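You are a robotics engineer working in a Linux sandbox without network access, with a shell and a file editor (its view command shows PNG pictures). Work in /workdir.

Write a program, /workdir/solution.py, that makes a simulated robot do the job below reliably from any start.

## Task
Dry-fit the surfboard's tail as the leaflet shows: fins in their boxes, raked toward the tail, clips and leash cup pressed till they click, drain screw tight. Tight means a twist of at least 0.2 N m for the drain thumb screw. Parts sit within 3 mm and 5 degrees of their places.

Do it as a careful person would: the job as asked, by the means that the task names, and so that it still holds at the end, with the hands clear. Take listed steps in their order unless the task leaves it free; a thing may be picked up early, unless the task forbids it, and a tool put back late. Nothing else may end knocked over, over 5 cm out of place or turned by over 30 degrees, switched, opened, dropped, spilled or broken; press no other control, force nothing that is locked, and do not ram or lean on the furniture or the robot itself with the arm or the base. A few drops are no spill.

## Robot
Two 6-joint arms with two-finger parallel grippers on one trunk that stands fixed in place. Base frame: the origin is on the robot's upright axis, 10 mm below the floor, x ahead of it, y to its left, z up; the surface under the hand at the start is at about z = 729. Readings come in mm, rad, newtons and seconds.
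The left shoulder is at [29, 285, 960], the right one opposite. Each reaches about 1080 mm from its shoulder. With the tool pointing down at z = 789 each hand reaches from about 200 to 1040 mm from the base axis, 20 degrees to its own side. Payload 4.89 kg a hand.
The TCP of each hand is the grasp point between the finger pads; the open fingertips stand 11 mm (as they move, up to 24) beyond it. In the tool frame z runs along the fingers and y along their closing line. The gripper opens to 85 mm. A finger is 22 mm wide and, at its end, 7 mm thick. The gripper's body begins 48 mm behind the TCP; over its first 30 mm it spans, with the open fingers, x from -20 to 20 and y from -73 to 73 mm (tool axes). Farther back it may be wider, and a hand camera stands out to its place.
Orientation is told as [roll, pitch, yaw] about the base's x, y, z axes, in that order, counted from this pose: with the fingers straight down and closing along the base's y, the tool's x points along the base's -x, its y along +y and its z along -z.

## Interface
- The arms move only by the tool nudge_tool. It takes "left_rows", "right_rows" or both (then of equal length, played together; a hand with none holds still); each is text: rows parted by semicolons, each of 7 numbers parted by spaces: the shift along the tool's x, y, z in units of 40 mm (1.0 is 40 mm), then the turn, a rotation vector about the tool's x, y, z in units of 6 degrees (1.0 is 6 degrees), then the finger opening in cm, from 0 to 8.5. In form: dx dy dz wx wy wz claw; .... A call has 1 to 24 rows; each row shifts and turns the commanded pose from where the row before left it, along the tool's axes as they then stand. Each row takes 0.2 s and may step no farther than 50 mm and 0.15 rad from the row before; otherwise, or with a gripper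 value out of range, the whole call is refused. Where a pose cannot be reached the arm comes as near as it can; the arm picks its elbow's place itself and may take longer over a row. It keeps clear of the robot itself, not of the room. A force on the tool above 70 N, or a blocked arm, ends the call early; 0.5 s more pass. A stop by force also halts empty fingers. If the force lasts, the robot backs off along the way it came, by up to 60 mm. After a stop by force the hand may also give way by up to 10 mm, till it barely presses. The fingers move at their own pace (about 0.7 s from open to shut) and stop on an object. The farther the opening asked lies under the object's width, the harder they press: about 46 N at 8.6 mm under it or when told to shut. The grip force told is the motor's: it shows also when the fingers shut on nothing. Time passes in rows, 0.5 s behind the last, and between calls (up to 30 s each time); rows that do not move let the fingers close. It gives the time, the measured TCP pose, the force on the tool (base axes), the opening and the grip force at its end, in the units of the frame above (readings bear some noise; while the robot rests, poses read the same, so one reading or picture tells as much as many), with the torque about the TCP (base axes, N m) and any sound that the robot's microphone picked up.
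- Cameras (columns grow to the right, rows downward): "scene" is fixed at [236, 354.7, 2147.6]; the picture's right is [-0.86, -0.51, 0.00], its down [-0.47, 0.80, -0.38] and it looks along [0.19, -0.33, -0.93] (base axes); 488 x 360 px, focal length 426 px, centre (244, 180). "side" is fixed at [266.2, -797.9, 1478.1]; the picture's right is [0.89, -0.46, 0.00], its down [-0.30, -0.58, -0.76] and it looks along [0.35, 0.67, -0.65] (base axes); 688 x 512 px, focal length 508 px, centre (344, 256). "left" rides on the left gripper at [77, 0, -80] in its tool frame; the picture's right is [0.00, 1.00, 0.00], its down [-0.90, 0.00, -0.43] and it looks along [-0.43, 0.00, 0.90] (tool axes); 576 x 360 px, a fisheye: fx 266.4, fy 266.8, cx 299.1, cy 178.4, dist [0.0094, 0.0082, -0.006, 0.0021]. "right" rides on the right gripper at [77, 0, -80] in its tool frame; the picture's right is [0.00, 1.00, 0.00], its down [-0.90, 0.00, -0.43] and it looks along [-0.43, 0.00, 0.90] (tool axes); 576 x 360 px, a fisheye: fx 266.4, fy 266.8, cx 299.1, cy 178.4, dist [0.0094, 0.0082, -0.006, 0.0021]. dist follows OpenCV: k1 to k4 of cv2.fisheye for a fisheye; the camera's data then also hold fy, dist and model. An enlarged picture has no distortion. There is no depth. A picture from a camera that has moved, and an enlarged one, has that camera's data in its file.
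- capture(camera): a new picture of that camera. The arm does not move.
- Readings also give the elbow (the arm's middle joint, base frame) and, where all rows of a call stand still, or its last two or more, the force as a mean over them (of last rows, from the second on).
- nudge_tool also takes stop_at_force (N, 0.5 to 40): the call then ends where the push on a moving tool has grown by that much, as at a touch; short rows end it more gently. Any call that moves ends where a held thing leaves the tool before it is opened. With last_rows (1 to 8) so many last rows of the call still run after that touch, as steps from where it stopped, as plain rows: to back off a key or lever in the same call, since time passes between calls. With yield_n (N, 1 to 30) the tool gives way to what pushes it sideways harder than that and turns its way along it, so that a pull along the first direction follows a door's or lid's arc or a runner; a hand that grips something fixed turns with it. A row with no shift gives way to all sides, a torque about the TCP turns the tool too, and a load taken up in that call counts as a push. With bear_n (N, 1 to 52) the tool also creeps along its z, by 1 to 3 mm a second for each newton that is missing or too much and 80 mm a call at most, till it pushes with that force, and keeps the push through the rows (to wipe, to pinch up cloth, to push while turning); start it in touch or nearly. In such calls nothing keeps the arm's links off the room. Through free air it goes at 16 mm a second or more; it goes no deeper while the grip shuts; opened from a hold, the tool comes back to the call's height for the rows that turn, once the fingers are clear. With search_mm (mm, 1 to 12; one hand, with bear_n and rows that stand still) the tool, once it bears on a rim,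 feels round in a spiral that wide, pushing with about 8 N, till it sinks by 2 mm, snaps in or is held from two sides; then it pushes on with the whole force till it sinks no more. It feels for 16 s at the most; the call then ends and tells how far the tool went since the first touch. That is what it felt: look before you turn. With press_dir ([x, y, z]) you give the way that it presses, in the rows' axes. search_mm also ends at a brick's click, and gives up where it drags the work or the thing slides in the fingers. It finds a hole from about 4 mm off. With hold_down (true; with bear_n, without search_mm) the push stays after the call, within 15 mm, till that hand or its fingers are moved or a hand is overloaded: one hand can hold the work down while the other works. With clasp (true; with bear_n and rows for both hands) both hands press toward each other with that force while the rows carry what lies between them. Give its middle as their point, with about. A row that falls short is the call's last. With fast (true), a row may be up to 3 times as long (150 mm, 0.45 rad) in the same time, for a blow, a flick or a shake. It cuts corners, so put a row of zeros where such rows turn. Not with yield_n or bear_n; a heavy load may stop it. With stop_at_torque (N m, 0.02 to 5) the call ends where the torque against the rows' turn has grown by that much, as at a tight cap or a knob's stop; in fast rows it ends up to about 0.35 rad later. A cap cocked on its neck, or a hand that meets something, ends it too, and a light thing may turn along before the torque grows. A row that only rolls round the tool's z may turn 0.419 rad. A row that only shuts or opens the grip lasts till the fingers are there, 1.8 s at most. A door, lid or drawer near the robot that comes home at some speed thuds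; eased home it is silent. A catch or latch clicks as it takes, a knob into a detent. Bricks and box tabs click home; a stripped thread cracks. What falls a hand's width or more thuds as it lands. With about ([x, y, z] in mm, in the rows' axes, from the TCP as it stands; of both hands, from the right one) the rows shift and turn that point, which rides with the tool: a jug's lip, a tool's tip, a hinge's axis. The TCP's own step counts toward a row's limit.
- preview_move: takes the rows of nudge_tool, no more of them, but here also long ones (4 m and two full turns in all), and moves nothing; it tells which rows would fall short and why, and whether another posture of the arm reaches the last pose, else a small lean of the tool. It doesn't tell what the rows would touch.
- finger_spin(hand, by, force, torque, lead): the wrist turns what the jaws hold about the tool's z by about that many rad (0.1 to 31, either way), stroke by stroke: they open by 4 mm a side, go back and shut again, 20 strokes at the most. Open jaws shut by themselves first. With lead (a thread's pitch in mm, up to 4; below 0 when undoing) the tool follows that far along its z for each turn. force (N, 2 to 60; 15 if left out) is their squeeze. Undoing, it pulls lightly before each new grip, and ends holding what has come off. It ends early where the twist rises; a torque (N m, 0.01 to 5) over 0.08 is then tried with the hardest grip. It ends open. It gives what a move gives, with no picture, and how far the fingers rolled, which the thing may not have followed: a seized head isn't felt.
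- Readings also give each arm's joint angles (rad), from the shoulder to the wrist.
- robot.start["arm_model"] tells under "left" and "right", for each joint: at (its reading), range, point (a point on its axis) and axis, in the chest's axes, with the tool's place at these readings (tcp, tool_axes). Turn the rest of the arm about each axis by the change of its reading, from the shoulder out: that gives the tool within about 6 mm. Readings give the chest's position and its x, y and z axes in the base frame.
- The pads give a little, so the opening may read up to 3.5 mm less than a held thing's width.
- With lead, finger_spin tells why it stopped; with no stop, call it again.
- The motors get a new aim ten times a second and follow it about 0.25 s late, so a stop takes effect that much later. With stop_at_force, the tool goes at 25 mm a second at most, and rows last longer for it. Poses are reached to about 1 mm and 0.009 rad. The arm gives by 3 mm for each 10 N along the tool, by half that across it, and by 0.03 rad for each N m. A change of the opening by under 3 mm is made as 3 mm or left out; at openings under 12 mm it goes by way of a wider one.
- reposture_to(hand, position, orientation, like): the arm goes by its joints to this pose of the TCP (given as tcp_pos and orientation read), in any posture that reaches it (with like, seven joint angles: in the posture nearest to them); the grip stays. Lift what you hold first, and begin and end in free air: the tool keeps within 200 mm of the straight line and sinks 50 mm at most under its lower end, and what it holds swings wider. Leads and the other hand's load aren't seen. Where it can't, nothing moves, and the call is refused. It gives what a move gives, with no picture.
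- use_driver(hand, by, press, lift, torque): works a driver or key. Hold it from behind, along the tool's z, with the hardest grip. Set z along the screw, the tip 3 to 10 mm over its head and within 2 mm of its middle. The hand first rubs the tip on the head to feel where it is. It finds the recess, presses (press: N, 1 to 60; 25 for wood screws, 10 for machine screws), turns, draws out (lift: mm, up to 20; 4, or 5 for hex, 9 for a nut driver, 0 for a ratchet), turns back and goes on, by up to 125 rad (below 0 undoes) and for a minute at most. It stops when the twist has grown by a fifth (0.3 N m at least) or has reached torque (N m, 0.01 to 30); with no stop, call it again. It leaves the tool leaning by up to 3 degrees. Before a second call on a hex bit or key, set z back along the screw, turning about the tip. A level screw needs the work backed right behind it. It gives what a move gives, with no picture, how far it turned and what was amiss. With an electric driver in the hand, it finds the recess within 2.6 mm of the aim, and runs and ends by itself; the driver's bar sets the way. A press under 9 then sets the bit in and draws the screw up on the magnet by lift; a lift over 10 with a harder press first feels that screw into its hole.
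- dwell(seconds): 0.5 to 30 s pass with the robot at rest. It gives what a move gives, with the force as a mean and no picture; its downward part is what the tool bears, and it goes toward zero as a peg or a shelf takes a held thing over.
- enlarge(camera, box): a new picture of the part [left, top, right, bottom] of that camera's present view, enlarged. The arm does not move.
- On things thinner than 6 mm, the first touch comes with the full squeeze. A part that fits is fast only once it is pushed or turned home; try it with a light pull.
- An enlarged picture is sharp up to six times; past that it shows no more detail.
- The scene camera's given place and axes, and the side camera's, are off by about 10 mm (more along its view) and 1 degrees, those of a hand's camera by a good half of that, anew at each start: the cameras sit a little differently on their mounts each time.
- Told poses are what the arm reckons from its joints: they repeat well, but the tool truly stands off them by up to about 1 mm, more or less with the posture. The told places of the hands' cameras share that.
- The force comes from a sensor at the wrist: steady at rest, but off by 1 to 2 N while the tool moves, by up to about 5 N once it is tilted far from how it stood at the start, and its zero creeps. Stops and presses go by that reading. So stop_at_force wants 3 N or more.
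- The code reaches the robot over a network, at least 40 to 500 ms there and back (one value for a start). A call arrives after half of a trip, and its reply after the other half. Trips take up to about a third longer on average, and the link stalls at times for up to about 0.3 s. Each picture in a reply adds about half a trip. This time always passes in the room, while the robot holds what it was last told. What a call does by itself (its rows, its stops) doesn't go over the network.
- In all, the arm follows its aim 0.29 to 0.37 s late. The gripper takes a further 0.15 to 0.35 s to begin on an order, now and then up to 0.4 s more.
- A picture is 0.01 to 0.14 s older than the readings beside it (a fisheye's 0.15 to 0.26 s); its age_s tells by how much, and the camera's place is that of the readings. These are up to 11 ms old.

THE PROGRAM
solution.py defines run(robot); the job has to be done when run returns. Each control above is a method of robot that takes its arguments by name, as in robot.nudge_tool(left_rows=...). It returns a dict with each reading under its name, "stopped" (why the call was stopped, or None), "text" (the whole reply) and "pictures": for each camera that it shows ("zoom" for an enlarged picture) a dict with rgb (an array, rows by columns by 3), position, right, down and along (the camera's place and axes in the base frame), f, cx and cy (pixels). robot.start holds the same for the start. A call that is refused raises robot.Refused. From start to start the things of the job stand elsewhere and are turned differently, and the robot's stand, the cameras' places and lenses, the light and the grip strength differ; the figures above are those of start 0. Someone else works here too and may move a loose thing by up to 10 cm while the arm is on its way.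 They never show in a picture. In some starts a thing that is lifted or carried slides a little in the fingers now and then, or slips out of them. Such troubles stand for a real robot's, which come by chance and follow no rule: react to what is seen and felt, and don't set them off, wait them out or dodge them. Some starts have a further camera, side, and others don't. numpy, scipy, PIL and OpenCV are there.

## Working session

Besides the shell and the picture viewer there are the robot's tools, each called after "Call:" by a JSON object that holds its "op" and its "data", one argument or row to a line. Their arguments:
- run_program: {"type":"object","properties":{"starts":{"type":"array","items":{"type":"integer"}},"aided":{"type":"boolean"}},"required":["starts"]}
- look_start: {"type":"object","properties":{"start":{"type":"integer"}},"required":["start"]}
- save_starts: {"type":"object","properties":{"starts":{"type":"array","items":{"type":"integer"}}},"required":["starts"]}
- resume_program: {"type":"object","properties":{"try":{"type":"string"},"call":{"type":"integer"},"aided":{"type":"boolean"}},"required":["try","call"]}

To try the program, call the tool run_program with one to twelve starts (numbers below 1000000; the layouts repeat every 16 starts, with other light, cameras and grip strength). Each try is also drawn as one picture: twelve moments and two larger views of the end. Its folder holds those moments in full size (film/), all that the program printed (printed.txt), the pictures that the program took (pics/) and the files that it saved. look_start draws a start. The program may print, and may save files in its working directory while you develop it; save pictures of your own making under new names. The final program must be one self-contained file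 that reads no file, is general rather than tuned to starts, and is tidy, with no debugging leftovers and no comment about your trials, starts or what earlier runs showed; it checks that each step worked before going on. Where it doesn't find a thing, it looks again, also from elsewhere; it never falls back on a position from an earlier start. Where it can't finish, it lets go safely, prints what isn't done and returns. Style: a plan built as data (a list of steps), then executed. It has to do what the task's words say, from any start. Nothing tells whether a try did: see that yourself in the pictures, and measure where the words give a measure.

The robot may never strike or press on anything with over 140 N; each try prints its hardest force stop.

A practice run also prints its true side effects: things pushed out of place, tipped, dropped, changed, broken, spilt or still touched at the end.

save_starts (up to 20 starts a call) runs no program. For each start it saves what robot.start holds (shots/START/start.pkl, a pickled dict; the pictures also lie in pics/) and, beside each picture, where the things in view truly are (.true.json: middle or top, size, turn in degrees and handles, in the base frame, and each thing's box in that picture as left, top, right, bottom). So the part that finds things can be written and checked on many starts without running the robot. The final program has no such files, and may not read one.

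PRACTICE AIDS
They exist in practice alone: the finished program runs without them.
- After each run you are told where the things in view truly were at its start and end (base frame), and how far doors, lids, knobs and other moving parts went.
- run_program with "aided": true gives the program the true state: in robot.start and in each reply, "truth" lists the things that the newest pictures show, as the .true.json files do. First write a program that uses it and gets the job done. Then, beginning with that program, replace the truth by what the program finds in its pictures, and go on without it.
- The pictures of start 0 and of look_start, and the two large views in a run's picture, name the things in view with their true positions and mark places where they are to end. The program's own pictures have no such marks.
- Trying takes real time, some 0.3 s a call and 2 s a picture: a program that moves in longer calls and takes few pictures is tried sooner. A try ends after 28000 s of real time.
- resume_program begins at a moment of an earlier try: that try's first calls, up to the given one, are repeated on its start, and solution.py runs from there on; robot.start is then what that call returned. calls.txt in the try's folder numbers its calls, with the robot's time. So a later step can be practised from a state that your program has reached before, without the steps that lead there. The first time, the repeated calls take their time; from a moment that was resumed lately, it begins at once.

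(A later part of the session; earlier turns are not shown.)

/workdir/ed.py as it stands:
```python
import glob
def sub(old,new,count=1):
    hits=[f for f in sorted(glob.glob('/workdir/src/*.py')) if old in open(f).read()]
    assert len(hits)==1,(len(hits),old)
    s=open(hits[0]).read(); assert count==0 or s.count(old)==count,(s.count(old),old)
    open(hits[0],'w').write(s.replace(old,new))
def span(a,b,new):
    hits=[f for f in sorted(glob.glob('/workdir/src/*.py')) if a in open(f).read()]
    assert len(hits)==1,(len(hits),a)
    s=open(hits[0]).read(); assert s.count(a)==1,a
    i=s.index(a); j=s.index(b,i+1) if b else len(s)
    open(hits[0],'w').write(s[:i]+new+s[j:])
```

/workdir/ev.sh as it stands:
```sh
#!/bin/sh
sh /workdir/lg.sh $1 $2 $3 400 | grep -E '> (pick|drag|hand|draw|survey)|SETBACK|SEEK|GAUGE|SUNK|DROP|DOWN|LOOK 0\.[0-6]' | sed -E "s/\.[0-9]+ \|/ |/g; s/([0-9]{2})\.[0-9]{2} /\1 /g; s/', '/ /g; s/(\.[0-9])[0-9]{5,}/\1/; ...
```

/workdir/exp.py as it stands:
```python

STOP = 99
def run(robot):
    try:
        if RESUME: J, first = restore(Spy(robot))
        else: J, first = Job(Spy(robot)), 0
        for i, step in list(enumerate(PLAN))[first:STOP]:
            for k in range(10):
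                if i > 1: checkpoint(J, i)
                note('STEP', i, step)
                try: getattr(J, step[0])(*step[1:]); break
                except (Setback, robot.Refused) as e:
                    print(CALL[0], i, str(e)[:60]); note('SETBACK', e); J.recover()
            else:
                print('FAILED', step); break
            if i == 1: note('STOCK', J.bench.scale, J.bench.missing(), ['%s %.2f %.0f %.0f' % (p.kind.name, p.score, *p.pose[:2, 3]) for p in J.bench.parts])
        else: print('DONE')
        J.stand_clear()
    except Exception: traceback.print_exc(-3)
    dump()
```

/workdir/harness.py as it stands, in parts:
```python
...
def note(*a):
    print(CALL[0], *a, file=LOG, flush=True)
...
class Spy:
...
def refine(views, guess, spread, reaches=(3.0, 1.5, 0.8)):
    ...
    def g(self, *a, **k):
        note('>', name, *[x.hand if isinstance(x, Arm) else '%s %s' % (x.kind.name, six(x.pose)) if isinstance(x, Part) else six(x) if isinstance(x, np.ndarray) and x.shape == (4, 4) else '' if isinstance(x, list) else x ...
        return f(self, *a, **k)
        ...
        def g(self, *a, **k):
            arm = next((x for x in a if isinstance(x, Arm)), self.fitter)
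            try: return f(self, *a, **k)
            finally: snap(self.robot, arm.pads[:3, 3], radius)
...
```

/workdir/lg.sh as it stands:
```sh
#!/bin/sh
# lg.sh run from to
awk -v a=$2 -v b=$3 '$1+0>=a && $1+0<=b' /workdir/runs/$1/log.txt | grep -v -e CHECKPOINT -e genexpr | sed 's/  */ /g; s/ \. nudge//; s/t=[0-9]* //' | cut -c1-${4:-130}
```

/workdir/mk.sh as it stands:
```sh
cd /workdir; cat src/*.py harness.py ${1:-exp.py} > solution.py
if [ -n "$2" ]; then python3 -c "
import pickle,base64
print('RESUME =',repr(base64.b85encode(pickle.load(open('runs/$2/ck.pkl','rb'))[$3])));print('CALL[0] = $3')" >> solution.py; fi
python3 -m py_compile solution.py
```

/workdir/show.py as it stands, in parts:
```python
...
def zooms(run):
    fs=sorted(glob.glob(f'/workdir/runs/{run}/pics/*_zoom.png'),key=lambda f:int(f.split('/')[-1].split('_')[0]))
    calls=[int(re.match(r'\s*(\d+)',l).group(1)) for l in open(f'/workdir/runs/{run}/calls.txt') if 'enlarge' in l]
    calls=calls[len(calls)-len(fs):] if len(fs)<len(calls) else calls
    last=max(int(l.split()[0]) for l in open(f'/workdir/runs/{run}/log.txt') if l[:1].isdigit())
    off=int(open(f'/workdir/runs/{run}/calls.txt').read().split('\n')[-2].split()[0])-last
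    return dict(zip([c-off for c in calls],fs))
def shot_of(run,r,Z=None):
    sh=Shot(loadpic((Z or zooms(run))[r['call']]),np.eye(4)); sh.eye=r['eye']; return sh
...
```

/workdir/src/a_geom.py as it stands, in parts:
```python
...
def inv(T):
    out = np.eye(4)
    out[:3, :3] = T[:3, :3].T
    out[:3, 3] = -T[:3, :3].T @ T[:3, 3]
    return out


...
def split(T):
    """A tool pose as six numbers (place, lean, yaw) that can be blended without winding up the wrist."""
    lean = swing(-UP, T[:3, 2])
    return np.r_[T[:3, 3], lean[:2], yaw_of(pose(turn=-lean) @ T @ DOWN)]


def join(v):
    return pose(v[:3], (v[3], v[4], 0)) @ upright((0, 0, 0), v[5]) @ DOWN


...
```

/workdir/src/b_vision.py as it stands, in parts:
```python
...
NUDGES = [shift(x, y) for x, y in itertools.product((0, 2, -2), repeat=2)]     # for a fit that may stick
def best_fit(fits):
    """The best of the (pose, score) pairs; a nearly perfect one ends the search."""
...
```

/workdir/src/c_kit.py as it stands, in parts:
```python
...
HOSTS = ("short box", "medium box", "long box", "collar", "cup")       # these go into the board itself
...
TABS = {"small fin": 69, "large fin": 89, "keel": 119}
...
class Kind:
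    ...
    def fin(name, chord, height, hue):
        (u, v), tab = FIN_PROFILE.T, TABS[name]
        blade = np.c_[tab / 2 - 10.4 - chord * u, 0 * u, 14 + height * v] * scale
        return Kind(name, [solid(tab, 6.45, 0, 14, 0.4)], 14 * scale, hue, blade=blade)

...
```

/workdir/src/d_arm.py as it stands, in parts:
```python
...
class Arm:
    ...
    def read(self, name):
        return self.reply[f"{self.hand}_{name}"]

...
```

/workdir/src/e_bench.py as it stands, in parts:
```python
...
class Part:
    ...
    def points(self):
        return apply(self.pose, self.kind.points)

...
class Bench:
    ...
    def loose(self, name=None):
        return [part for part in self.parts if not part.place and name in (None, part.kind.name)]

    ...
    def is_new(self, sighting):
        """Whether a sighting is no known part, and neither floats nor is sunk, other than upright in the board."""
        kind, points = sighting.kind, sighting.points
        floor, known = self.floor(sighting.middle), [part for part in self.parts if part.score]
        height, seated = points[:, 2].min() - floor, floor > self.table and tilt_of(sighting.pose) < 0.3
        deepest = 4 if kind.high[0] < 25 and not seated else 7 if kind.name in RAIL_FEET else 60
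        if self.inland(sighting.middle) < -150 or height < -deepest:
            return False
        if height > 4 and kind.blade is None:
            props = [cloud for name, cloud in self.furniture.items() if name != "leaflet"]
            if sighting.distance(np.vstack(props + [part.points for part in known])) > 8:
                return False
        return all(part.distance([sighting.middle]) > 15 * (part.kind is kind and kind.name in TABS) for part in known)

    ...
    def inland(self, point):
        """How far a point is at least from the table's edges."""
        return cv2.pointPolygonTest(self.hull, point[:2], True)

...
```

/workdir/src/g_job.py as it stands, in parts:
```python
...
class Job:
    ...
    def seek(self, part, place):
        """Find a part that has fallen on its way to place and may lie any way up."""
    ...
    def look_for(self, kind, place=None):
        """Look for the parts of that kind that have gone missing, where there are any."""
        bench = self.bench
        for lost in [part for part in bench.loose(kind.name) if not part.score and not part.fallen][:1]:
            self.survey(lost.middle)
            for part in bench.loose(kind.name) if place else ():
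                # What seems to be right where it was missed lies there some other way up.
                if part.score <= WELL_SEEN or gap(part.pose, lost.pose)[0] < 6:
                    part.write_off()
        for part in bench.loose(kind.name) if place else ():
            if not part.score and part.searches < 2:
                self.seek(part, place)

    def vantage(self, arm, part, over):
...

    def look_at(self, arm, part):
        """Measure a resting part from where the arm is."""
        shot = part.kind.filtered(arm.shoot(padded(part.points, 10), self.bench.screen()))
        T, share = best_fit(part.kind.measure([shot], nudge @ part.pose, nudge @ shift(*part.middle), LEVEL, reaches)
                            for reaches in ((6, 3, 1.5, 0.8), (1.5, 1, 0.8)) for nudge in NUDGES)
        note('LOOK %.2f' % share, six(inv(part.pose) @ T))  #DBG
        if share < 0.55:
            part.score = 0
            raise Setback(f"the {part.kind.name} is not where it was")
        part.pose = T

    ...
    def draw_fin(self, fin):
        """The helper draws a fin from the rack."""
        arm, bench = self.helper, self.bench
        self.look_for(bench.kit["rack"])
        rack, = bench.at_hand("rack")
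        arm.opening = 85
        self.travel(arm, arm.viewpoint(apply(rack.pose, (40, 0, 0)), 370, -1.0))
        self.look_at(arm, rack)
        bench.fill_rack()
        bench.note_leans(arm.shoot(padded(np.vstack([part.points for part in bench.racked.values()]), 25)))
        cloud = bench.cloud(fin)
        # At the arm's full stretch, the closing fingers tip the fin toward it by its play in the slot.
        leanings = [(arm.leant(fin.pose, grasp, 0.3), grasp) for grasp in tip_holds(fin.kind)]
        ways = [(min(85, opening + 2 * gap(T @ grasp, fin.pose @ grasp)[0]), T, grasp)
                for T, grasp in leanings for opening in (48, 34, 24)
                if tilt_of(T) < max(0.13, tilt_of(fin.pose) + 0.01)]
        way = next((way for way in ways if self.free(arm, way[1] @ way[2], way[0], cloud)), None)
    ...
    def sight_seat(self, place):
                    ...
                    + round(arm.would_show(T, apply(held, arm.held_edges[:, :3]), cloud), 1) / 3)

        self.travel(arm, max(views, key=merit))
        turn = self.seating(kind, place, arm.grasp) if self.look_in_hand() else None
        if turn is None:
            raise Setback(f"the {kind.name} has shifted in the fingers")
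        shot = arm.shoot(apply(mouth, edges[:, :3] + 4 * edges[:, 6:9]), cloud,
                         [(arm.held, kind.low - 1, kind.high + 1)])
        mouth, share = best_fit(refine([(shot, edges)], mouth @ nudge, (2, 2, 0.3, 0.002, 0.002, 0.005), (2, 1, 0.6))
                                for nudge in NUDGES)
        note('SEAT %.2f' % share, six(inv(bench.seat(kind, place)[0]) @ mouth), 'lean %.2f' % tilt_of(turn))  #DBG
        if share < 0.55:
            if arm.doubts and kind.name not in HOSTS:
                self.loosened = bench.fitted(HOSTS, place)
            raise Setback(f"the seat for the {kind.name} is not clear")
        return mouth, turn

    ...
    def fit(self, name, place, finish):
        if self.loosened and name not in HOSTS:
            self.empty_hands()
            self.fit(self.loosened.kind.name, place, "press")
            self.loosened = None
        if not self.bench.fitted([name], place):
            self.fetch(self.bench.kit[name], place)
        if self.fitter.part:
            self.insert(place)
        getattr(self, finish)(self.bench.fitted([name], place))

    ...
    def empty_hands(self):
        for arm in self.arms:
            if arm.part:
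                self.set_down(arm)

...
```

Call:
{"op": "run_program", "data": {
  "starts": [111,116,129,133,134,135,137,139]
}}

```text
start 111: the program ran to its end; ended at 2656 s after 938 calls; force stops 0; side effects: none; picture: runs/060_start111/film.png
truly, at the start (base frame, mm): long fin box middle [827.0, -16.0, 736.0], turned -91.0 degrees; keel fin middle [849.0, -339.0, 814.0], turned 96.0 degrees; short fin box middle [657.0, -19.0, 736.0], turned -112.0 degrees; small side fin middle [655.0, -361.0, 787.0], turned 96.0 degrees; short fin box middle [934.0, -16.0, 736.0], turned -97.0 degrees; small side fin middle [704.0, -356.0, 787.0], turned 96.0 degrees; medium fin box middle [871.0, -97.0, 736.0], turned -99.0 degrees; large side fin middle [752.0, -352.0, 796.0], turned 96.0 degrees; medium fin box middle [756.0, -64.0, 736.0], turned -96.0 degrees; large side fin middle [801.0, -346.0, 796.0], turned 96.0 degrees; drain collar middle [632.0, 191.0, 736.0], turned -127.0 degrees; lock clip middle [527.0, -350.0, 745.0], turned -100.0 degrees; lock clip middle [535.0, -304.0, 745.0], turned -100.0 degrees; lock clip middle [543.0, -258.0, 745.0], turned -100.0 degrees; lock clip middle [551.0, -212.0, 745.0], turned -100.0 degrees; lock clip middle [560.0, -165.0, 745.0], turned -100.0 degrees
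truly, at the end (base frame, mm): long fin box middle [819.0, 262.0, 792.0], turned -98.0 degrees; keel fin middle [816.0, 236.0, 867.0], turned 82.0 degrees; short fin box middle [715.0, 262.0, 792.0], turned -98.0 degrees; small side fin middle [711.0, 235.0, 840.0], turned 82.0 degrees; short fin box middle [919.0, 235.0, 792.0], turned -97.0 degrees; small side fin middle [916.0, 209.0, 840.0], turned 82.0 degrees; medium fin box middle [990.0, 372.0, 792.0], turned 82.0 degrees; large side fin middle [680.0, 385.0, 850.0], turned 83.0 degrees; medium fin box middle [683.0, 413.0, 792.0], turned -98.0 degrees; large side fin middle [986.0, 345.0, 850.0], turned 82.0 degrees; drain collar middle [841.0, 429.0, 792.0], turned 149.0 degrees; lock clip middle [828.0, 328.0, 805.0], turned 82.0 degrees; lock clip middle [925.0, 277.0, 805.0], turned 84.0 degrees; lock clip middle [721.0, 305.0, 805.0], turned -97.0 degrees; lock clip middle [997.0, 424.0, 805.0], turned -98.0 degrees; lock clip middle [690.0, 465.0, 805.0], turned 82.0 degrees
0:36 0:25 1:52 0:31 1:46 0:26 0:26 0:30 0:37 0:40 0:40 0:41 2:115 2:97 1:81 0:30 1:61 1:63

start 116: the program ran to its end; ended at 2421 s after 929 calls; force stops 0; side effects: none; picture: runs/060_start116/film.png
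truly, at the start (base frame, mm): long fin box middle [741.0, 55.0, 732.0], turned -78.0 degrees; keel fin middle [828.0, -173.0, 811.0], turned 110.0 degrees; short fin box middle [584.0, -9.0, 732.0], turned -82.0 degrees; small side fin middle [643.0, -240.0, 783.0], turned 110.0 degrees; short fin box middle [857.0, 41.0, 732.0], turned -100.0 degrees; small side fin middle [689.0, -224.0, 783.0], turned 110.0 degrees; medium fin box middle [795.0, 47.0, 732.0], turned -83.0 degrees; large side fin middle [736.0, -208.0, 793.0], turned 110.0 degrees; medium fin box middle [659.0, 66.0, 732.0], turned -74.0 degrees; large side fin middle [782.0, -191.0, 793.0], turned 110.0 degrees; drain collar middle [491.0, 236.0, 732.0], turned -56.0 degrees; lock clip middle [517.0, -217.0, 741.0], turned -91.0 degrees; lock clip middle [517.0, -169.0, 741.0], turned -91.0 degrees; lock clip middle [518.0, -122.0, 741.0], turned -91.0 degrees; lock clip middle [518.0, -75.0, 741.0], turned -91.0 degrees; lock clip middle [519.0, -27.0, 741.0], turned -91.0 degrees
truly, at the end (base frame, mm): long fin box middle [648.0, 364.0, 789.0], turned -83.0 degrees; keel fin middle [651.0, 338.0, 865.0], turned 97.0 degrees; short fin box middle [546.0, 337.0, 789.0], turned -83.0 degrees; small side fin middle [550.0, 310.0, 837.0], turned 97.0 degrees; short fin box middle [753.0, 363.0, 789.0], turned -83.0 degrees; small side fin middle [756.0, 336.0, 837.0], turned 97.0 degrees; medium fin box middle [787.0, 515.0, 789.0], turned -83.0 degrees; large side fin middle [480.0, 449.0, 847.0], turned 97.0 degrees; medium fin box middle [477.0, 476.0, 789.0], turned -83.0 degrees; large side fin middle [790.0, 487.0, 847.0], turned 97.0 degrees; drain collar middle [626.0, 533.0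, 789.0], turned -117.0 degrees; lock clip middle [640.0, 430.0, 802.0], turned 97.0 degrees; lock clip middle [748.0, 406.0, 802.0], turned -83.0 degrees; lock clip middle [541.0, 380.0, 802.0], turned -83.0 degrees; lock clip middle [780.0, 567.0, 802.0], turned -83.0 degrees; lock clip middle [470.0, 528.0, 802.0], turned -83.0 degrees
0:27 0:31 1:41 1:39 0:25 0:26 0:24 1:88 0:60 1:92 1:49 0:44 0:40 0:31 0:32 0:25 1:92 1:63

start 129: the program ran to its end; ended at 2382 s after 799 calls; force stops 0; side effects: tail box4 on the floor; picture: runs/060_start129/film.png
truly, at the start (base frame, mm): long fin box middle [738.0, -63.0, 722.0], turned -93.0 degrees; keel fin middle [871.0, -329.0, 804.0], turned 104.0 degrees; short fin box middle [614.0, -121.0, 722.0], turned -94.0 degrees; small side fin middle [673.0, -378.0, 776.0], turned 104.0 degrees; short fin box middle [849.0, -85.0, 722.0], turned -86.0 degrees; small side fin middle [722.0, -366.0, 776.0], turned 104.0 degrees; medium fin box middle [791.0, -50.0, 722.0], turned -91.0 degrees; large side fin middle [772.0, -355.0, 786.0], turned 104.0 degrees; medium fin box middle [681.0, -20.0, 722.0], turned -98.0 degrees; large side fin middle [821.0, -343.0, 786.0], turned 104.0 degrees; drain collar middle [599.0, 6.0, 722.0], turned -61.0 degrees; lock clip middle [487.0, -374.0, 732.0], turned -98.0 degrees; lock clip middle [493.0, -326.0, 732.0], turned -98.0 degrees; lock clip middle [499.0, -277.0, 732.0], turned -98.0 degrees; lock clip middle [506.0, -228.0, 732.0], turned -98.0 degrees; lock clip middle [512.0, -180.0, 732.0], turned -98.0 degrees
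truly, at the end (base frame, mm): long fin box middle [689.0, 233.0, 781.0], turned -91.0 degrees; keel fin middle [689.0, 205.0, 860.0], turned 89.0 degrees; short fin box middle [580.0, 220.0, 781.0], turned -91.0 degrees; small side fin middle [672.0, -378.0, 776.0], turned 104.0 degrees; short fin box middle [796.0, 217.0, 781.0], turned -91.0 degrees; small side fin middle [715.0, -367.0, 776.0], turned 104.0 degrees; medium fin box middle [853.0, 368.0, 781.0], turned -91.0 degrees; large side fin middle [764.0, -357.0, 785.0], turned 104.0 degrees; medium fin box middle [206.0, 340.0, 2.0], turned -20.0 degrees; large side fin middle [852.0, 339.0, 842.0], turned 89.0 degrees; drain collar middle [691.0, 410.0, 781.0], turned -35.0 degrees; lock clip middle [484.0, -374.0, 732.0], turned -98.0 degrees; lock clip middle [690.0, 303.0, 795.0], turned -91.0 degrees; lock clip middle [797.0, 262.0, 795.0], turned 89.0 degrees; lock clip middle [581.0, 265.0, 795.0], turned -91.0 degrees; lock clip middle [853.0, 423.0, 795.0], turned 88.0 degrees
FAILED 100 124 3 the medium box cannot be taken where it lies
FAILED 463 494 13 the small fin cannot be reached
FAILED 496 526 14 the small fin cannot be reached
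1:49 0:28 0:26 1:43 0:23 0:24 1:75 1:60 1:59 2:86 0:30 1:73 2:79

start 133: the program ran to its end; ended at 1959 s after 757 calls; force stops 0; side effects: none; picture: runs/060_start133/film.png
truly, at the start (base frame, mm): long fin box middle [740.0, 2.0, 734.0], turned -91.0 degrees; keel fin middle [803.0, -270.0, 812.0], turned 97.0 degrees; short fin box middle [559.0, -26.0, 734.0], turned -103.0 degrees; small side fin middle [609.0, -294.0, 785.0], turned 97.0 degrees; short fin box middle [844.0, -81.0, 734.0], turned -94.0 degrees; small side fin middle [657.0, -289.0, 785.0], turned 97.0 degrees; medium fin box middle [783.0, -77.0, 734.0], turned -91.0 degrees; large side fin middle [706.0, -284.0, 794.0], turned 97.0 degrees; medium fin box middle [664.0, -50.0, 734.0], turned -100.0 degrees; large side fin middle [755.0, -278.0, 794.0], turned 97.0 degrees; drain collar middle [445.0, 186.0, 734.0], turned -97.0 degrees; lock clip middle [446.0, -341.0, 743.0], turned -95.0 degrees; lock clip middle [451.0, -294.0, 743.0], turned -95.0 degrees; lock clip middle [455.0, -247.0, 743.0], turned -95.0 degrees; lock clip middle [459.0, -200.0, 743.0], turned -95.0 degrees; lock clip middle [463.0, -153.0, 743.0], turned -95.0 degrees
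truly, at the end (base frame, mm): long fin box middle [683.0, 257.0, 790.0], turned -91.0 degrees; keel fin middle [683.0, 231.0, 866.0], turned 89.0 degrees; short fin box middle [579.0, 245.0, 790.0], turned -91.0 degrees; small side fin middle [579.0, 219.0, 839.0], turned 89.0 degrees; short fin box middle [787.0, 241.0, 790.0], turned -91.0 degrees; small side fin middle [786.0, 215.0, 839.0], turned 89.0 degrees; medium fin box middle [841.0, 387.0, 790.0], turned -91.0 degrees; large side fin middle [530.0, 365.0, 848.0], turned 89.0 degrees; medium fin box middle [530.0, 393.0, 790.0], turned -91.0 degrees; large side fin middle [841.0, 359.0, 848.0], turned 89.0 degrees; drain collar middle [686.0, 427.0, 790.0], turned -91.0 degrees; lock clip middle [684.0, 324.0, 803.0], turned -91.0 degrees; lock clip middle [787.0, 284.0, 803.0], turned -91.0 degrees; lock clip middle [580.0, 288.0, 803.0], turned -91.0 degrees; lock clip middle [842.0, 439.0, 803.0], turned -91.0 degrees; lock clip middle [531.0, 445.0, 803.0], turned 89.0 degrees
0:26 0:27 0:29 0:28 0:28 0:23 0:25 0:26 0:42 0:40 0:76 0:40 0:41 2:94 0:28 0:24 0:32 1:70

start 134: the program ran to its end; ended at 1604 s after 612 calls; force stops 0; side effects: none; picture: runs/060_start134/film.png
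truly, at the start (base frame, mm): long fin box middle [730.0, -178.0, 732.0], turned -102.0 degrees; keel fin middle [778.0, -459.0, 814.0], turned 71.0 degrees; short fin box middle [587.0, -209.0, 732.0], turned -103.0 degrees; small side fin middle [583.0, -391.0, 785.0], turned 71.0 degrees; short fin box middle [860.0, -192.0, 732.0], turned -106.0 degrees; small side fin middle [632.0, -408.0, 785.0], turned 71.0 degrees; medium fin box middle [783.0, -157.0, 732.0], turned -103.0 degrees; large side fin middle [680.0, -427.0, 795.0], turned 71.0 degrees; medium fin box middle [684.0, -151.0, 732.0], turned -104.0 degrees; large side fin middle [729.0, -444.0, 795.0], turned 71.0 degrees; drain collar middle [528.0, 0.0, 732.0], turned -101.0 degrees; lock clip middle [469.0, -456.0, 741.0], turned -103.0 degrees; lock clip middle [481.0, -408.0, 741.0], turned -103.0 degrees; lock clip middle [492.0, -359.0, 741.0], turned -103.0 degrees; lock clip middle [504.0, -311.0, 741.0], turned -103.0 degrees; lock clip middle [515.0, -263.0, 741.0], turned -103.0 degrees
truly, at the end (base frame, mm): long fin box middle [749.0, 123.0, 791.0], turned -102.0 degrees; keel fin middle [744.0, 96.0, 870.0], turned 78.0 degrees; short fin box middle [640.0, 130.0, 791.0], turned 78.0 degrees; small side fin middle [634.0, 103.0, 842.0], turned 78.0 degrees; short fin box middle [854.0, 86.0, 791.0], turned -102.0 degrees; small side fin middle [848.0, 59.0, 842.0], turned 78.0 degrees; medium fin box middle [937.0, 226.0, 791.0], turned -102.0 degrees; large side fin middle [611.0, 263.0, 852.0], turned 78.0 degrees; medium fin box middle [617.0, 292.0, 791.0], turned -102.0 degrees; large side fin middle [931.0, 197.0, 852.0], turned 79.0 degrees; drain collar middle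 [786.0, 297.0, 791.0], turned -92.0 degrees; lock clip middle [469.0, -456.0, 741.0], turned -103.0 degrees; lock clip middle [481.0, -408.0, 741.0], turned -103.0 degrees; lock clip middle [492.0, -359.0, 741.0], turned -103.0 degrees; lock clip middle [504.0, -311.0, 741.0], turned -103.0 degrees; lock clip middle [695.0, -146.0, 732.0], turned -113.0 degrees
FAILED 581 610 15 there is no room to work on the medium box
FAILED 612 612 16 there is no room to work on the medium box
FAILED 612 612 17 no loose medium box was found
FAILED 612 612 18 no loose medium box was found
FAILED 612 612 19 no loose medium box was found
0:27 0:26 0:30 0:30 0:44 0:24 0:27 1:46 2:73 1:87 0:38 0:40 0:38

start 135: the program ran to its end; ended at 2604 s after 878 calls; force stops 0; side effects: none; picture: runs/060_start135/film.png
truly, at the start (base frame, mm): long fin box middle [720.0, -152.0, 729.0], turned -105.0 degrees; keel fin middle [871.0, -496.0, 818.0], turned 64.0 degrees; short fin box middle [589.0, -145.0, 729.0], turned -98.0 degrees; small side fin middle [671.0, -400.0, 787.0], turned 64.0 degrees; short fin box middle [838.0, -230.0, 729.0], turned -99.0 degrees; small side fin middle [721.0, -424.0, 787.0], turned 64.0 degrees; medium fin box middle [787.0, -188.0, 729.0], turned -97.0 degrees; large side fin middle [770.0, -450.0, 798.0], turned 64.0 degrees; medium fin box middle [654.0, -159.0, 729.0], turned -99.0 degrees; large side fin middle [820.0, -474.0, 798.0], turned 64.0 degrees; drain collar middle [540.0, 14.0, 729.0], turned -61.0 degrees; lock clip middle [446.0, -408.0, 739.0], turned -99.0 degrees; lock clip middle [454.0, -355.0, 739.0], turned -99.0 degrees; lock clip middle [462.0, -303.0, 739.0], turned -99.0 degrees; lock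 clip middle [471.0, -250.0, 739.0], turned -99.0 degrees; lock clip middle [479.0, -197.0, 739.0], turned -99.0 degrees
truly, at the end (base frame, mm): long fin box middle [724.0, 165.0, 793.0], turned -99.0 degrees; keel fin middle [720.0, 136.0, 879.0], turned 81.0 degrees; short fin box middle [606.0, 167.0, 793.0], turned -98.0 degrees; small side fin middle [601.0, 137.0, 848.0], turned 82.0 degrees; short fin box middle [838.0, 132.0, 793.0], turned -98.0 degrees; small side fin middle [834.0, 102.0, 848.0], turned 82.0 degrees; medium fin box middle [921.0, 287.0, 793.0], turned 82.0 degrees; large side fin middle [567.0, 308.0, 859.0], turned 81.0 degrees; medium fin box middle [572.0, 339.0, 793.0], turned -99.0 degrees; large side fin middle [917.0, 256.0, 859.0], turned 82.0 degrees; drain collar middle [753.0, 355.0, 793.0], turned -80.0 degrees; lock clip middle [735.0, 240.0, 808.0], turned -98.0 degrees; lock clip middle [845.0, 180.0, 808.0], turned 81.0 degrees; lock clip middle [613.0, 215.0, 808.0], turned -98.0 degrees; lock clip middle [930.0, 346.0, 808.0], turned 82.0 degrees; lock clip middle [581.0, 398.0, 808.0], turned -99.0 degrees
0:30 0:31 0:30 0:30 0:38 0:25 0:23 0:29 2:77 0:38 0:40 1:58 0:43 0:30 2:129 1:78 0:30 0:30

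start 137: the program ran to its end; ended at 4422 s after 1803 calls; force stops 0; side effects: none; picture: runs/060_start137/film.png
truly, at the start (base frame, mm): long fin box middle [723.0, -133.0, 725.0], turned -87.0 degrees; keel fin middle [834.0, -375.0, 811.0], turned 83.0 degrees; short fin box middle [600.0, -156.0, 725.0], turned -94.0 degrees; small side fin middle [620.0, -348.0, 781.0], turned 83.0 degrees; short fin box middle [851.0, -106.0, 725.0], turned -104.0 degrees; small side fin middle [673.0, -355.0, 781.0], turned 83.0 degrees; medium fin box middle [784.0, -108.0, 725.0], turned -90.0 degrees; large side fin middle [727.0, -363.0, 791.0], turned 83.0 degrees; medium fin box middle [658.0, -88.0, 725.0], turned -98.0 degrees; large side fin middle [780.0, -370.0, 791.0], turned 83.0 degrees; drain collar middle [531.0, 16.0, 725.0], turned -125.0 degrees; lock clip middle [495.0, -418.0, 735.0], turned -96.0 degrees; lock clip middle [501.0, -367.0, 735.0], turned -96.0 degrees; lock clip middle [507.0, -316.0, 735.0], turned -96.0 degrees; lock clip middle [512.0, -264.0, 735.0], turned -96.0 degrees; lock clip middle [518.0, -213.0, 735.0], turned -96.0 degrees
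truly, at the end (base frame, mm): long fin box middle [695.0, 216.0, 787.0], turned -93.0 degrees; keel fin middle [694.0, 187.0, 870.0], turned 87.0 degrees; short fin box middle [580.0, 206.0, 787.0], turned -92.0 degrees; small side fin middle [613.0, -348.0, 781.0], turned 83.0 degrees; short fin box middle [808.0, 195.0, 787.0], turned 87.0 degrees; small side fin middle [641.0, -323.0, 767.0], turned 106.0 degrees; medium fin box middle [872.0, 353.0, 787.0], turned -93.0 degrees; large side fin middle [529.0, 338.0, 850.0], turned 87.0 degrees; medium fin box middle [531.0, 368.0, 787.0], turned -93.0 degrees; large side fin middle [871.0, 323.0, 850.0], turned 88.0 degrees; drain collar middle [703.0, 402.0, 787.0], turned 145.0 degrees; lock clip middle [698.0, 289.0, 801.0], turned 87.0 degrees; lock clip middle [810.0, 242.0, 801.0], turned -93.0 degrees; lock clip middle [583.0, 253.0, 801.0], turned 87.0 degrees; lock clip middle [875.0, 410.0, 801.0], turned -93.0 degrees; lock clip middle [534.0, 426.0, 801.0], turned -93.0 degrees
FAILED 450 1135 13 the rack is not where it was
FAILED 1137 1540 14 the rack is not where it was
0:28 1:40 0:29 0:27 0:32 1:37 0:38 0:25 0:39 0:44 1:54 1:62 0:30 0:24 1:45 2:99

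start 139: the program ran to its end; ended at 2049 s after 743 calls; force stops 0; side effects: none; picture: runs/060_start139/film.png
truly, at the start (base frame, mm): long fin box middle [719.0, 121.0, 737.0], turned -71.0 degrees; keel fin middle [852.0, -140.0, 817.0], turned 103.0 degrees; short fin box middle [590.0, 88.0, 737.0], turned -85.0 degrees; small side fin middle [656.0, -186.0, 789.0], turned 103.0 degrees; short fin box middle [841.0, 86.0, 737.0], turned -76.0 degrees; small side fin middle [705.0, -174.0, 789.0], turned 103.0 degrees; medium fin box middle [786.0, 90.0, 737.0], turned -81.0 degrees; large side fin middle [755.0, -164.0, 799.0], turned 103.0 degrees; medium fin box middle [654.0, 80.0, 737.0], turned -82.0 degrees; large side fin middle [804.0, -153.0, 799.0], turned 103.0 degrees; drain collar middle [559.0, 195.0, 737.0], turned -60.0 degrees; lock clip middle [527.0, -211.0, 746.0], turned -92.0 degrees; lock clip middle [528.0, -163.0, 746.0], turned -92.0 degrees; lock clip middle [529.0, -114.0, 746.0], turned -92.0 degrees; lock clip middle [531.0, -66.0, 746.0], turned -92.0 degrees; lock clip middle [532.0, -17.0, 746.0], turned -92.0 degrees
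truly, at the end (base frame, mm): long fin box middle [600.0, 409.0, 795.0], turned -76.0 degrees; keel fin middle [607.0, 384.0, 872.0], turned 104.0 degrees; short fin box middle [501.0, 370.0, 795.0], turned -76.0 degrees; small side fin middle [507.0, 344.0, 844.0], turned 104.0 degrees; short fin box middle [707.0, 420.0, 795.0], turned -76.0 degrees; small side fin middle [714.0, 394.0, 844.0], turned 103.0 degrees; medium fin box middle [724.0, 578.0, 795.0], turned -76.0 degrees; large side fin middle [420.0, 476.0, 854.0], turned 104.0 degrees; medium fin box middle [414.0, 504.0, 795.0], turned -76.0 degrees; large side fin middle [731.0, 551.0, 854.0], turned 104.0 degrees; drain collar middle [560.0, 579.0, 795.0], turned -33.0 degrees; lock clip middle [584.0, 476.0, 808.0], turned 104.0 degrees; lock clip middle [697.0, 463.0, 808.0], turned -76.0 degrees; lock clip middle [490.0, 413.0, 808.0], turned -77.0 degrees; lock clip middle [711.0, 631.0, 808.0], turned -77.0 degrees; lock clip middle [401.0, 556.0, 808.0], turned -77.0 degrees
0:25 0:23 0:31 0:26 0:31 1:41 0:24 1:48 0:38 0:41 0:39 1:56 0:40 0:26 0:30 1:110 0:28 0:31
```

```bash
cd /workdir && sh lg.sh 060_start134 581 612 140 | grep -vE '^[0-9]+ (l|r) | fit |STEP' | head -24; echo; sh lg.sh 060_start129 100 124 130 | grep -v -e ' fit ' -e STEP | head -34; python3 show.py 060_start134 $(grep SEAT runs/060_start134/log.txt | tail -2 | cut -d' ' -f1) 060_start129 $(awk '$1>100 && $1<125 && /enlarge/{print $1}' runs/060_start129/calls.txt | tail -2)
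```

```text
581 > pick clip [514.25 -264.36 728.98 | -3 -2 1341] left [-8.23 0.00 39.32 | 3094 -0 547] 23.82504520159589 False
583 LOOK 0.94 [0.69 -0.11 -0.81 | -0 0 -3]
587 > insert front left
587 ROUTES 0/311/120 0/207/122 0/185/102 100/147/62
591 HAND 0.92 [0.23 0.20 1.27 | 0 6 -1]
592 SEAT 0.43 [-3.64 1.00 0.01 | 0 0 0] lean 0.00
592 SETBACK the seat for the clip is not clear
597 GAUGE 0.87 [0.78 0.34 0.11 | -2 -46 -0]
598 HAND 0.99 [-1.08 -0.08 0.18 | -0 7 -1]
598 > insert front left
599 ROUTES 0/197/147 0/190/127 0/171/107 100/132/67
603 HAND 0.98 [-0.15 0.03 -0.33 | 1 8 -4]
604 SEAT 0.43 [-4.11 0.73 -0.01 | 0 0 0] lean 0.00
604 SETBACK the seat for the clip is not clear
605 > set_down left
605 DOWN 0 False [689.41 -155.84 759.79 | -2415 -1603 -457]
610 SETBACK there is no room to work on the medium box
610 SETBACK there is no room to work on the medium box
610 SETBACK there is no room to work on the medium box
610 SETBACK there is no room to work on the medium box
610 SETBACK there is no room to work on the medium box
610 SETBACK there is no room to work on the medium box
610 SETBACK there is no room to work on the medium box
610 SETBACK there is no room to work on the medium box

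100 l [581.2 220.7 848.3] F [ 0.3 -0.4 -0.1] w 19.5 
100 > pick medium box [679.66 -21.56 710.80 | 0 3 1440] left [0.00 0.00 37.55 | 3142 -0 0] 37.433886453232375 False
101 l [679.5 -22.1 808.4] F [ 0.6 -0.5 0.9] w 38.1 
102 LOOK 0.95 [1.32 -1.72 0.22 | -1 1 -4]
103 l [681.1 -20.5 768.8] F [ 0.6 -0.4 0.9] w 38.1 
104 l stop=6 [681.2 -20.6 748.1] F [ 0.2 -0.1 0.9] w 38.1 
105 l [681.3 -20.7 748.5] F [0.4 0.1 1.2] w 29.4 
106 l [681.4 -20.6 763.5] F [ 0.2 -0.3 -0.5] w 29.4 
106 OUT [-6. -8. 0.]
107 l [675.1 -29.2 763.4] F [0.7 0. 0.4] w 29.4 
107 > insert front left
107 ROUTES 0/89/38 0/100/43 0/97/43 100/96/43
108 l [480.8 374.1 851.7] F [ 0.3 -0.4 0.7] w 43.5 
108 DROP medium box [480.80 374.10 814.15 | -0 0 1556]
108 SETBACK the left arm was held up: staged drop: the held thing left the tool
109 l [481.3 373.8 851.7] F [ 0.4 -0.6 0.3] w 0.0 {'heard': 'thud, thud'}
110 l [481.5 373.7 851.8] F [ 0.8 -0.7 0.6] w 8.0 
110 > seek medium box [481.23 373.95 814.15 | 5 -2 1555] front left
111 l [533.5 372.4 983.5] F [-0.1 -0.4 -0.2] w 85.1 
113 l [406.6 282.9 874.2] F [-0.6 -0.5 -0.7] w 85.1 
115 l [409.1 446.2 874.4] F [ 0. -0.6 1. ] w 85.1 
116 SEEK medium box 0.34 [355.51 350.76 743.43 | -577 -2001 -1860] 0.70
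117 l [404.2 254.3 874.8] F [-0.5 -0.1 -1.2] w 85.1 
119 l [408.7 417.4 874.5] F [-0.3 -0.8 1.1] w 85.1 
120 SEEK medium box 0.35 [355.63 328.37 733.09 | -118 -2068 -2345] 0.55
121 l [652.9 376.8 928.5] F [-1.5 -0.7 -0.8] w 85.1 
123 l [489.5 379.5 978.5] F [ 1.2 -0.2 0.3] w 85.1 
124 SEEK medium box 0.96 [528.86 373.32 790.86 | 2233 2197 14] 0.34
124 > drag medium box [528.86 373.32 790.86 | 2233 2197 14]
124 SETBACK the medium box cannot be taken where it lies
124 > drag medium box [528.86 373.32 790.86 | 2233 2197 14]
124 SETBACK the medium box cannot be taken where it lies
124 > drag medium box [528.86 373.32 790.86 | 2233 2197 14]
124 SETBACK the medium box cannot be taken where it lies
```

View /workdir/v/m.png

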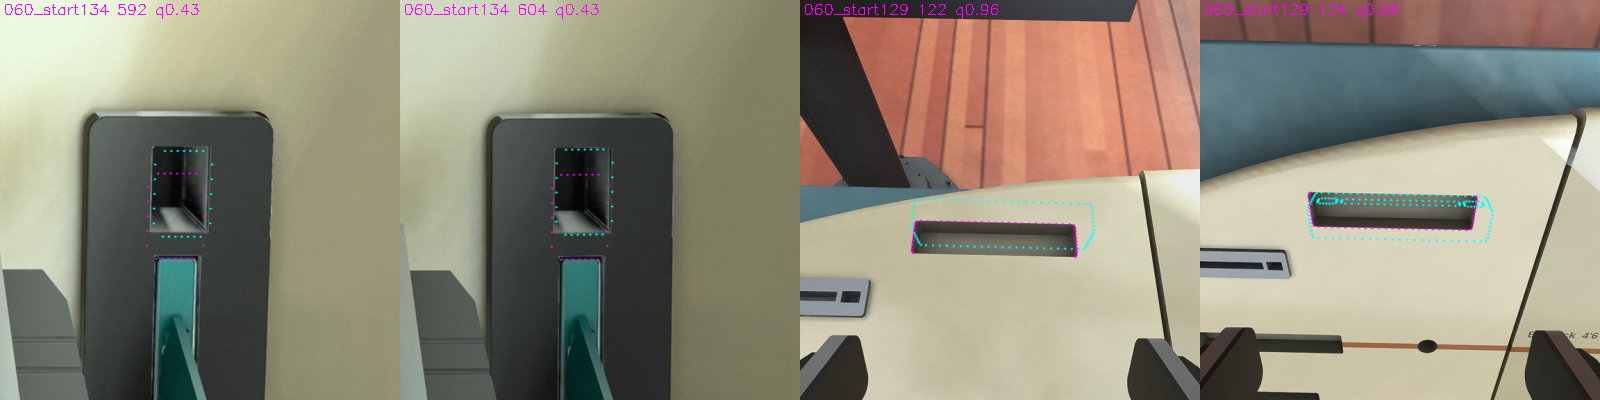

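```bash
cd /workdir && python3 - <<'EOF'
import glob,collections,numpy as np
S=collections.defaultdict(list)
for f in sorted(glob.glob('runs/0*/log.txt')):
    if int(f[5:8])<33: continue
    cur=None
    for l in open(f):
        if ' STEP ' in l and "'fit'" in l: cur=l.split("'")[3]
        for key in ('SEAT','HAND','LOOK'):
            if ' %s '%key in l and cur: S[key,cur.split()[-1].replace('keel','fin')].append((float(l.split()[2]),f[5:-8].replace('start',''),l.split()[0]))
for k,v in sorted(S.items()):
    q=np.array([x[0] for x in v]); print(k,len(q),np.percentile(q,[2,10,50]).round(2),' '.join('%.2f@%s:%s'%x for x in sorted(v)[:5 if k[0]=='SEAT' else 0]))
EOF
```

```text
('HAND', 'box') 576 [0.86 0.94 0.97] 
('HAND', 'clip') 249 [0.57 0.71 0.99] 
('HAND', 'collar') 52 [0.95 0.97 0.99] 
('HAND', 'cup') 59 [0.63 0.75 0.87] 
('HAND', 'fin') 334 [0.74 0.81 0.96] 
('HAND', 'screw') 65 [0.05 0.35 0.93] 
('LOOK', 'box') 356 [0.84 0.87 0.93] 
('LOOK', 'clip') 299 [0.45 0.75 0.96] 
('LOOK', 'collar') 71 [0.13 0.84 0.9 ] 
('LOOK', 'cup') 78 [0.75 0.91 0.94] 
('LOOK', 'fin') 232 [0.38 0.83 0.94] 
('LOOK', 'screw') 99 [0.52 0.79 0.93] 
('SEAT', 'box') 255 [0.99 1.   1.  ] 0.96@035_3:190 0.98@040_15:52 0.99@035_15:119 0.99@035_15:166 0.99@035_3:104
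('SEAT', 'clip') 185 [0.86 0.97 0.99] 0.43@060_134:592 0.43@060_134:604 0.61@043_18:508 0.75@048_41:493 0.91@060_133:585
('SEAT', 'collar') 46 [0.99 1.   1.  ] 0.98@035_3:287 0.99@043_26:283 0.99@044_3:316 0.99@048_41:204 0.99@050_109:219
('SEAT', 'cup') 53 [0.5  0.99 1.  ] 0.49@045_11:580 0.50@045_11:610 0.51@045_11:630 0.54@045_11:570 0.54@045_11:601
('SEAT', 'fin') 243 [0.78 0.96 0.99] 0.18@054_111:435 0.20@050_111:423 0.24@050_111:436 0.61@060_134:491 0.74@048_41:384
('SEAT', 'screw') 46 [0.86 0.92 0.97] 0.82@060_137:297 0.87@043_17:247 0.87@048_39:280 0.91@043_16:261 0.92@043_30:255
```

```bash
cd /workdir && python3 show.py 043_start18 508 048_start41 493 384 060_start134 491 && grep -h SEAT runs/043_start18/log.txt runs/048_start41/log.txt runs/060_start134/log.txt | awk '$3<0.8'
```

```text
508 SEAT 0.61 [0.58 -0.54 -0.02 | -0 -0 0] lean 0.00
384 SEAT 0.74 [-0.36 0.04 0.37 | -0 1 0] lean 0.00
493 SEAT 0.75 [0.55 0.38 -0.01 | -0 -0 0] lean 0.00
491 SEAT 0.61 [-0.05 0.49 0.12 | 0 0 -1] lean 0.00
592 SEAT 0.43 [-3.64 1.00 0.01 | 0 0 0] lean 0.00
604 SEAT 0.43 [-4.11 0.73 -0.01 | 0 0 0] lean 0.00
```

View /workdir/v/m.png

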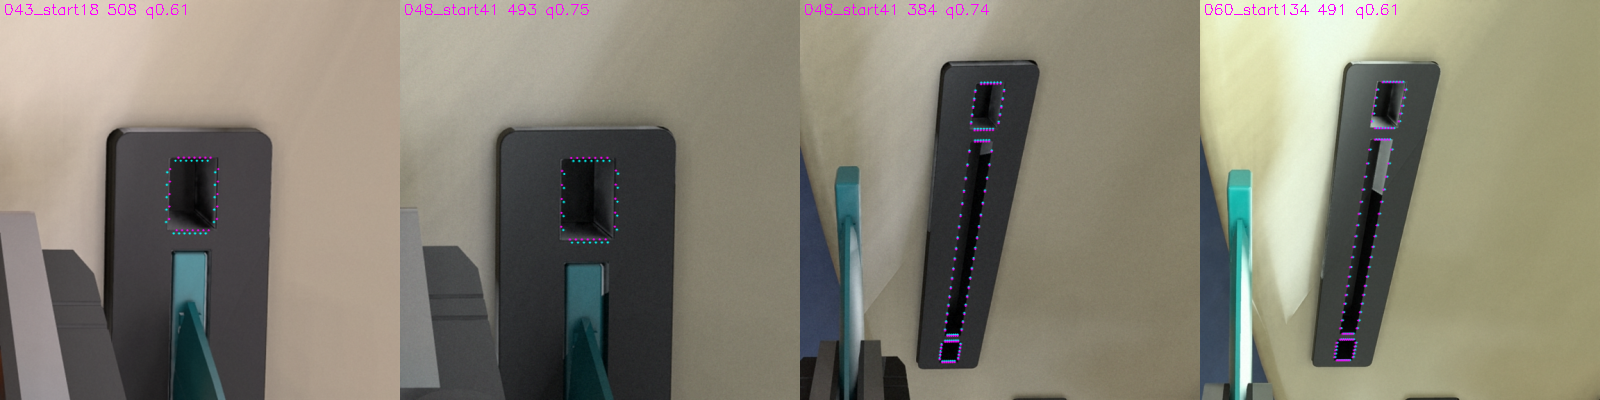

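```bash
cd /workdir && cat > t_seat.py <<'EOF'
exec(open('/workdir/show.py').read().split("if __name__")[0])
D=[]
for run in sys.argv[1:]:
    R=pickle.load(open(f'runs/{run}/rec.pkl','rb')); Z=zooms(run); cur=None
    for l in open(f'runs/{run}/log.txt'):
        if ' STEP ' in l and "'fit'" in l: cur=l.split("'")[3]
        if ' SEAT ' in l and cur not in HOSTS:
            c=int(l.split()[0]); r=[r for r in R if r['call']==c][0]; sh=shot_of(run,r,Z); e=r['edges'][r['vis']].astype(float)
            out=[best_fit(refine([(sh,e*np.r_[np.ones(9),s])],r['guess']@n,r['spread'],r['reaches']) for n in NUDGES) for s in (1,0)]
            d=(inv(out[0][0])@out[1][0])[:2,3]; D.append((out[0][1],out[1][1],*d))
            if out[0][1]<0.9 or abs(d).max()>0.3: print(run,c,cur,'%.2f %.2f'%(out[0][1],out[1][1]),d,(inv(r['guess'])@out[1][0])[:2,3])
D=np.array(D); g=D[D[:,0]>0.9]; print(len(D),np.percentile(abs(g[:,2:]),[50,90,100],axis=0),D[:,1].min())
EOF
python3 t_seat.py 060_start134 043_start18 048_start41 060_start133 060_start135 060_start137 048_start39
```

```text
060_start134 491 large fin 0.61 0.98 [0.05 0.03] [0.   0.52]
060_start134 592 clip 0.43 0.98 [ 4.3 -0.5] [0.66 0.5 ]
060_start134 604 clip 0.43 0.99 [ 4.33 -0.39] [0.22 0.34]
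043_start18 508 clip 0.61 0.82 [0.   0.02] [ 0.58 -0.52]
048_start41 384 large fin 0.74 0.93 [0.07 0.03] [-0.29  0.07]
048_start41 493 clip 0.75 0.99 [-0.14  0.15] [0.41 0.53]
060_start137 297 screw 0.82 0.82 [0. 0.] [0.02 0.16]
048_start39 280 screw 0.87 0.87 [0. 0.] [-0.4  -0.11]
74 [[0.   0.  ]
 [0.   0.  ]
 [0.01 0.01]] 0.8227207694078669
```

```bash
cd /workdir && sh lg.sh 060_start129 463 470 130 | grep -v -e ' fit ' -e STEP | head -9; echo; sh ev.sh 060_start137 450 520 120 | head -24;  python3 show.py 060_start129 $(awk '$1>463 && /enlarge/{print $1}' runs/060_start129/calls.txt | head -2) 060_start137 $(grep -B1 'SETBACK the rack' runs/060_start137/log.txt | head -1 | cut -d' ' -f1) $(awk '$1>450 && /enlarge/{print $1}' runs/060_start137/calls.txt | sed -n 3p)
```

```text
463 > draw_fin small fin [713.63 -339.01 725.04 | 3 3 1815]
464 l [ 400.1 679.2 1121. ] F [ 1. -1.9 0.6] w 85.1 
465 r [ 779.7 -328.2 982.1] F [-0.4 -1.4 0. ] w 85.1 
466 LOOK 0.84 [-0.21 0.09 0.12 | -1 -0 1]
467 RACK 1.00 [-0.04 -0.02 0. ]
467 RACK 1.00 [-0.18 -0.16 -0.14 -0.12]
467 RACK 0.52 [-0.16]
467 SETBACK the small fin cannot be reached
467 > draw_fin small fin [713.59 -339.28 725.10 | -104 -134 1812]

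450 > draw_fin small fin [678 -325 726 | 0 -5 1444]
461 > hand_over right [700 -150 762 | 1 -1 1571] [-4.43 -0.00 53 | -3123 0 345]
462 DROP small fin [695 -185 767 | -2 -1 1545]
471 SEEK small fin 0.34 [679 -244 890 | 538 -1159 1143] 0.36
483 SEEK small fin 0.29 [647 -318 984 | 686 -1521 884] 0.34
489 SEEK small fin 0.29 [665 -220 933 | -605 -2379 -113] 0.26
495 SEEK small fin 0.42 [681 -275 766 | -327 -1222 1334] 0.54
```

View /workdir/v/m.png

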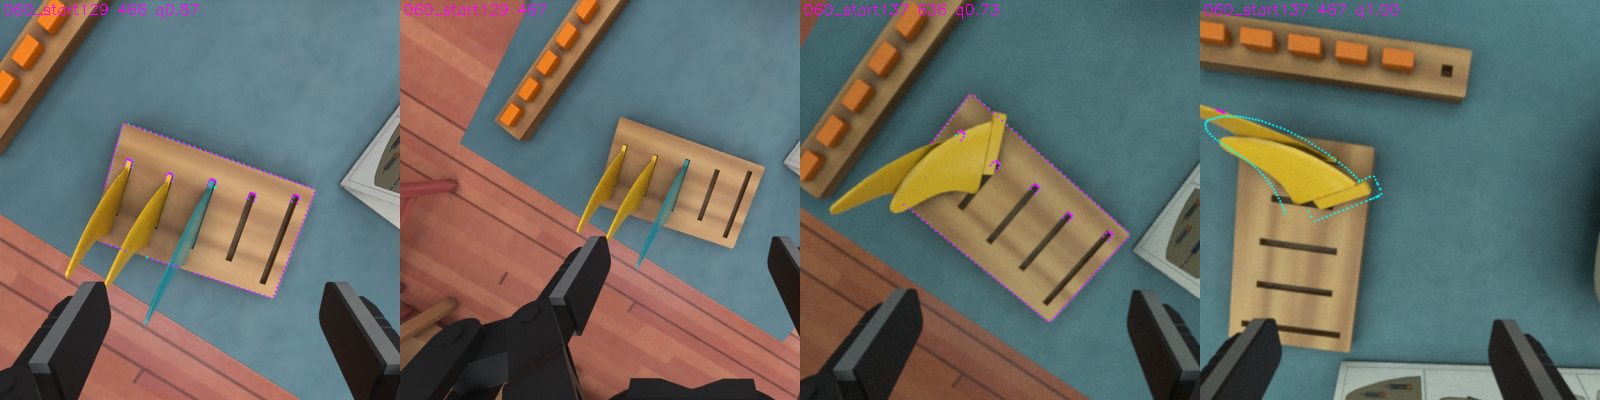

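```bash
cd /workdir && grep LOOK runs/060_start137/log.txt | awk '$1>600 && $1<800' | head -3; grep CHECKPOINT runs/060_start137/log.txt | awk '$1>440 && $1<700' | tr '\n' ' '; python3 - <<'EOF'
exec(open('/workdir/ed.py').read())
span('        mouth, share = best_fit(refine([(shot, edges)], mouth @ nudge','        note(\'SEAT','''        glinting = edges * np.r_[np.ones(9), 0]     # a seat's walls may also look brighter than its rim
        mouth, share = best_fit(refine([(shot, rim)], mouth @ nudge, (2, 2, 0.3, 0.002, 0.002, 0.005), (2, 1, 0.6))
                                for nudge in NUDGES for rim in (edges, glinting))
''')
sub('''            if arm.doubts and kind.name not in HOSTS:
                self.loosened''','''            if arm.doubts and kind.name in ("screw", *TABS):
                self.loosened''')
sub('''            self.empty_hands()
            self.fit(self.loosened.kind.name, place, "press")
            self.loosened = None
''','''            self.empty_hands()
            self.fit(self.loosened.kind.name, place, "press")
            self.loosened = None
''')
sub('''        if self.inland(sighting.middle) < -150 or height < -deepest:
''','''        if self.inland(sighting.middle) < -150 or height < -deepest or points[:, 2].max() < floor + 2:
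''')
sub('''            if not part.score and part.searches < 2:
                self.seek(part, place)
''','''            # One that is not found may lie against another of its kind, and show once that one is taken.
            if not part.score and part.searches < (1 if any(twin.score for twin in bench.loose(kind.name)) else 3):
                self.seek(part, place)
''')
sub('''    def look_at(self, arm, part):
        """Measure a resting part from where the arm is."""''','''    def look_at(self, arm, part, least=0.55):
        """Measure a resting part from where the arm is; at least that share of its edges has to agree."""''')
sub('''        if share < 0.55:
            part.score = 0''','''        if share < least:
            part.score = 0''')
sub('''        self.look_at(arm, rack)
''','''        self.look_at(arm, rack, 0.55 if all(twin.score for twin in bench.loose(fin.kind.name)) else 0.2)
''')
EOF
(cat exp.py; echo "STOP=15") > d2.py; sh mk.sh d2.py 060_start137 $(grep CHECKPOINT runs/060_start137/log.txt | awk '$1>462{print $1; exit}')
```

```text
636 LOOK 0.41 [-0.03 0.25 0.24 | -1 -3 1]
450 CHECKPOINT 13 464 CHECKPOINT 13 636 CHECKPOINT 13 
```

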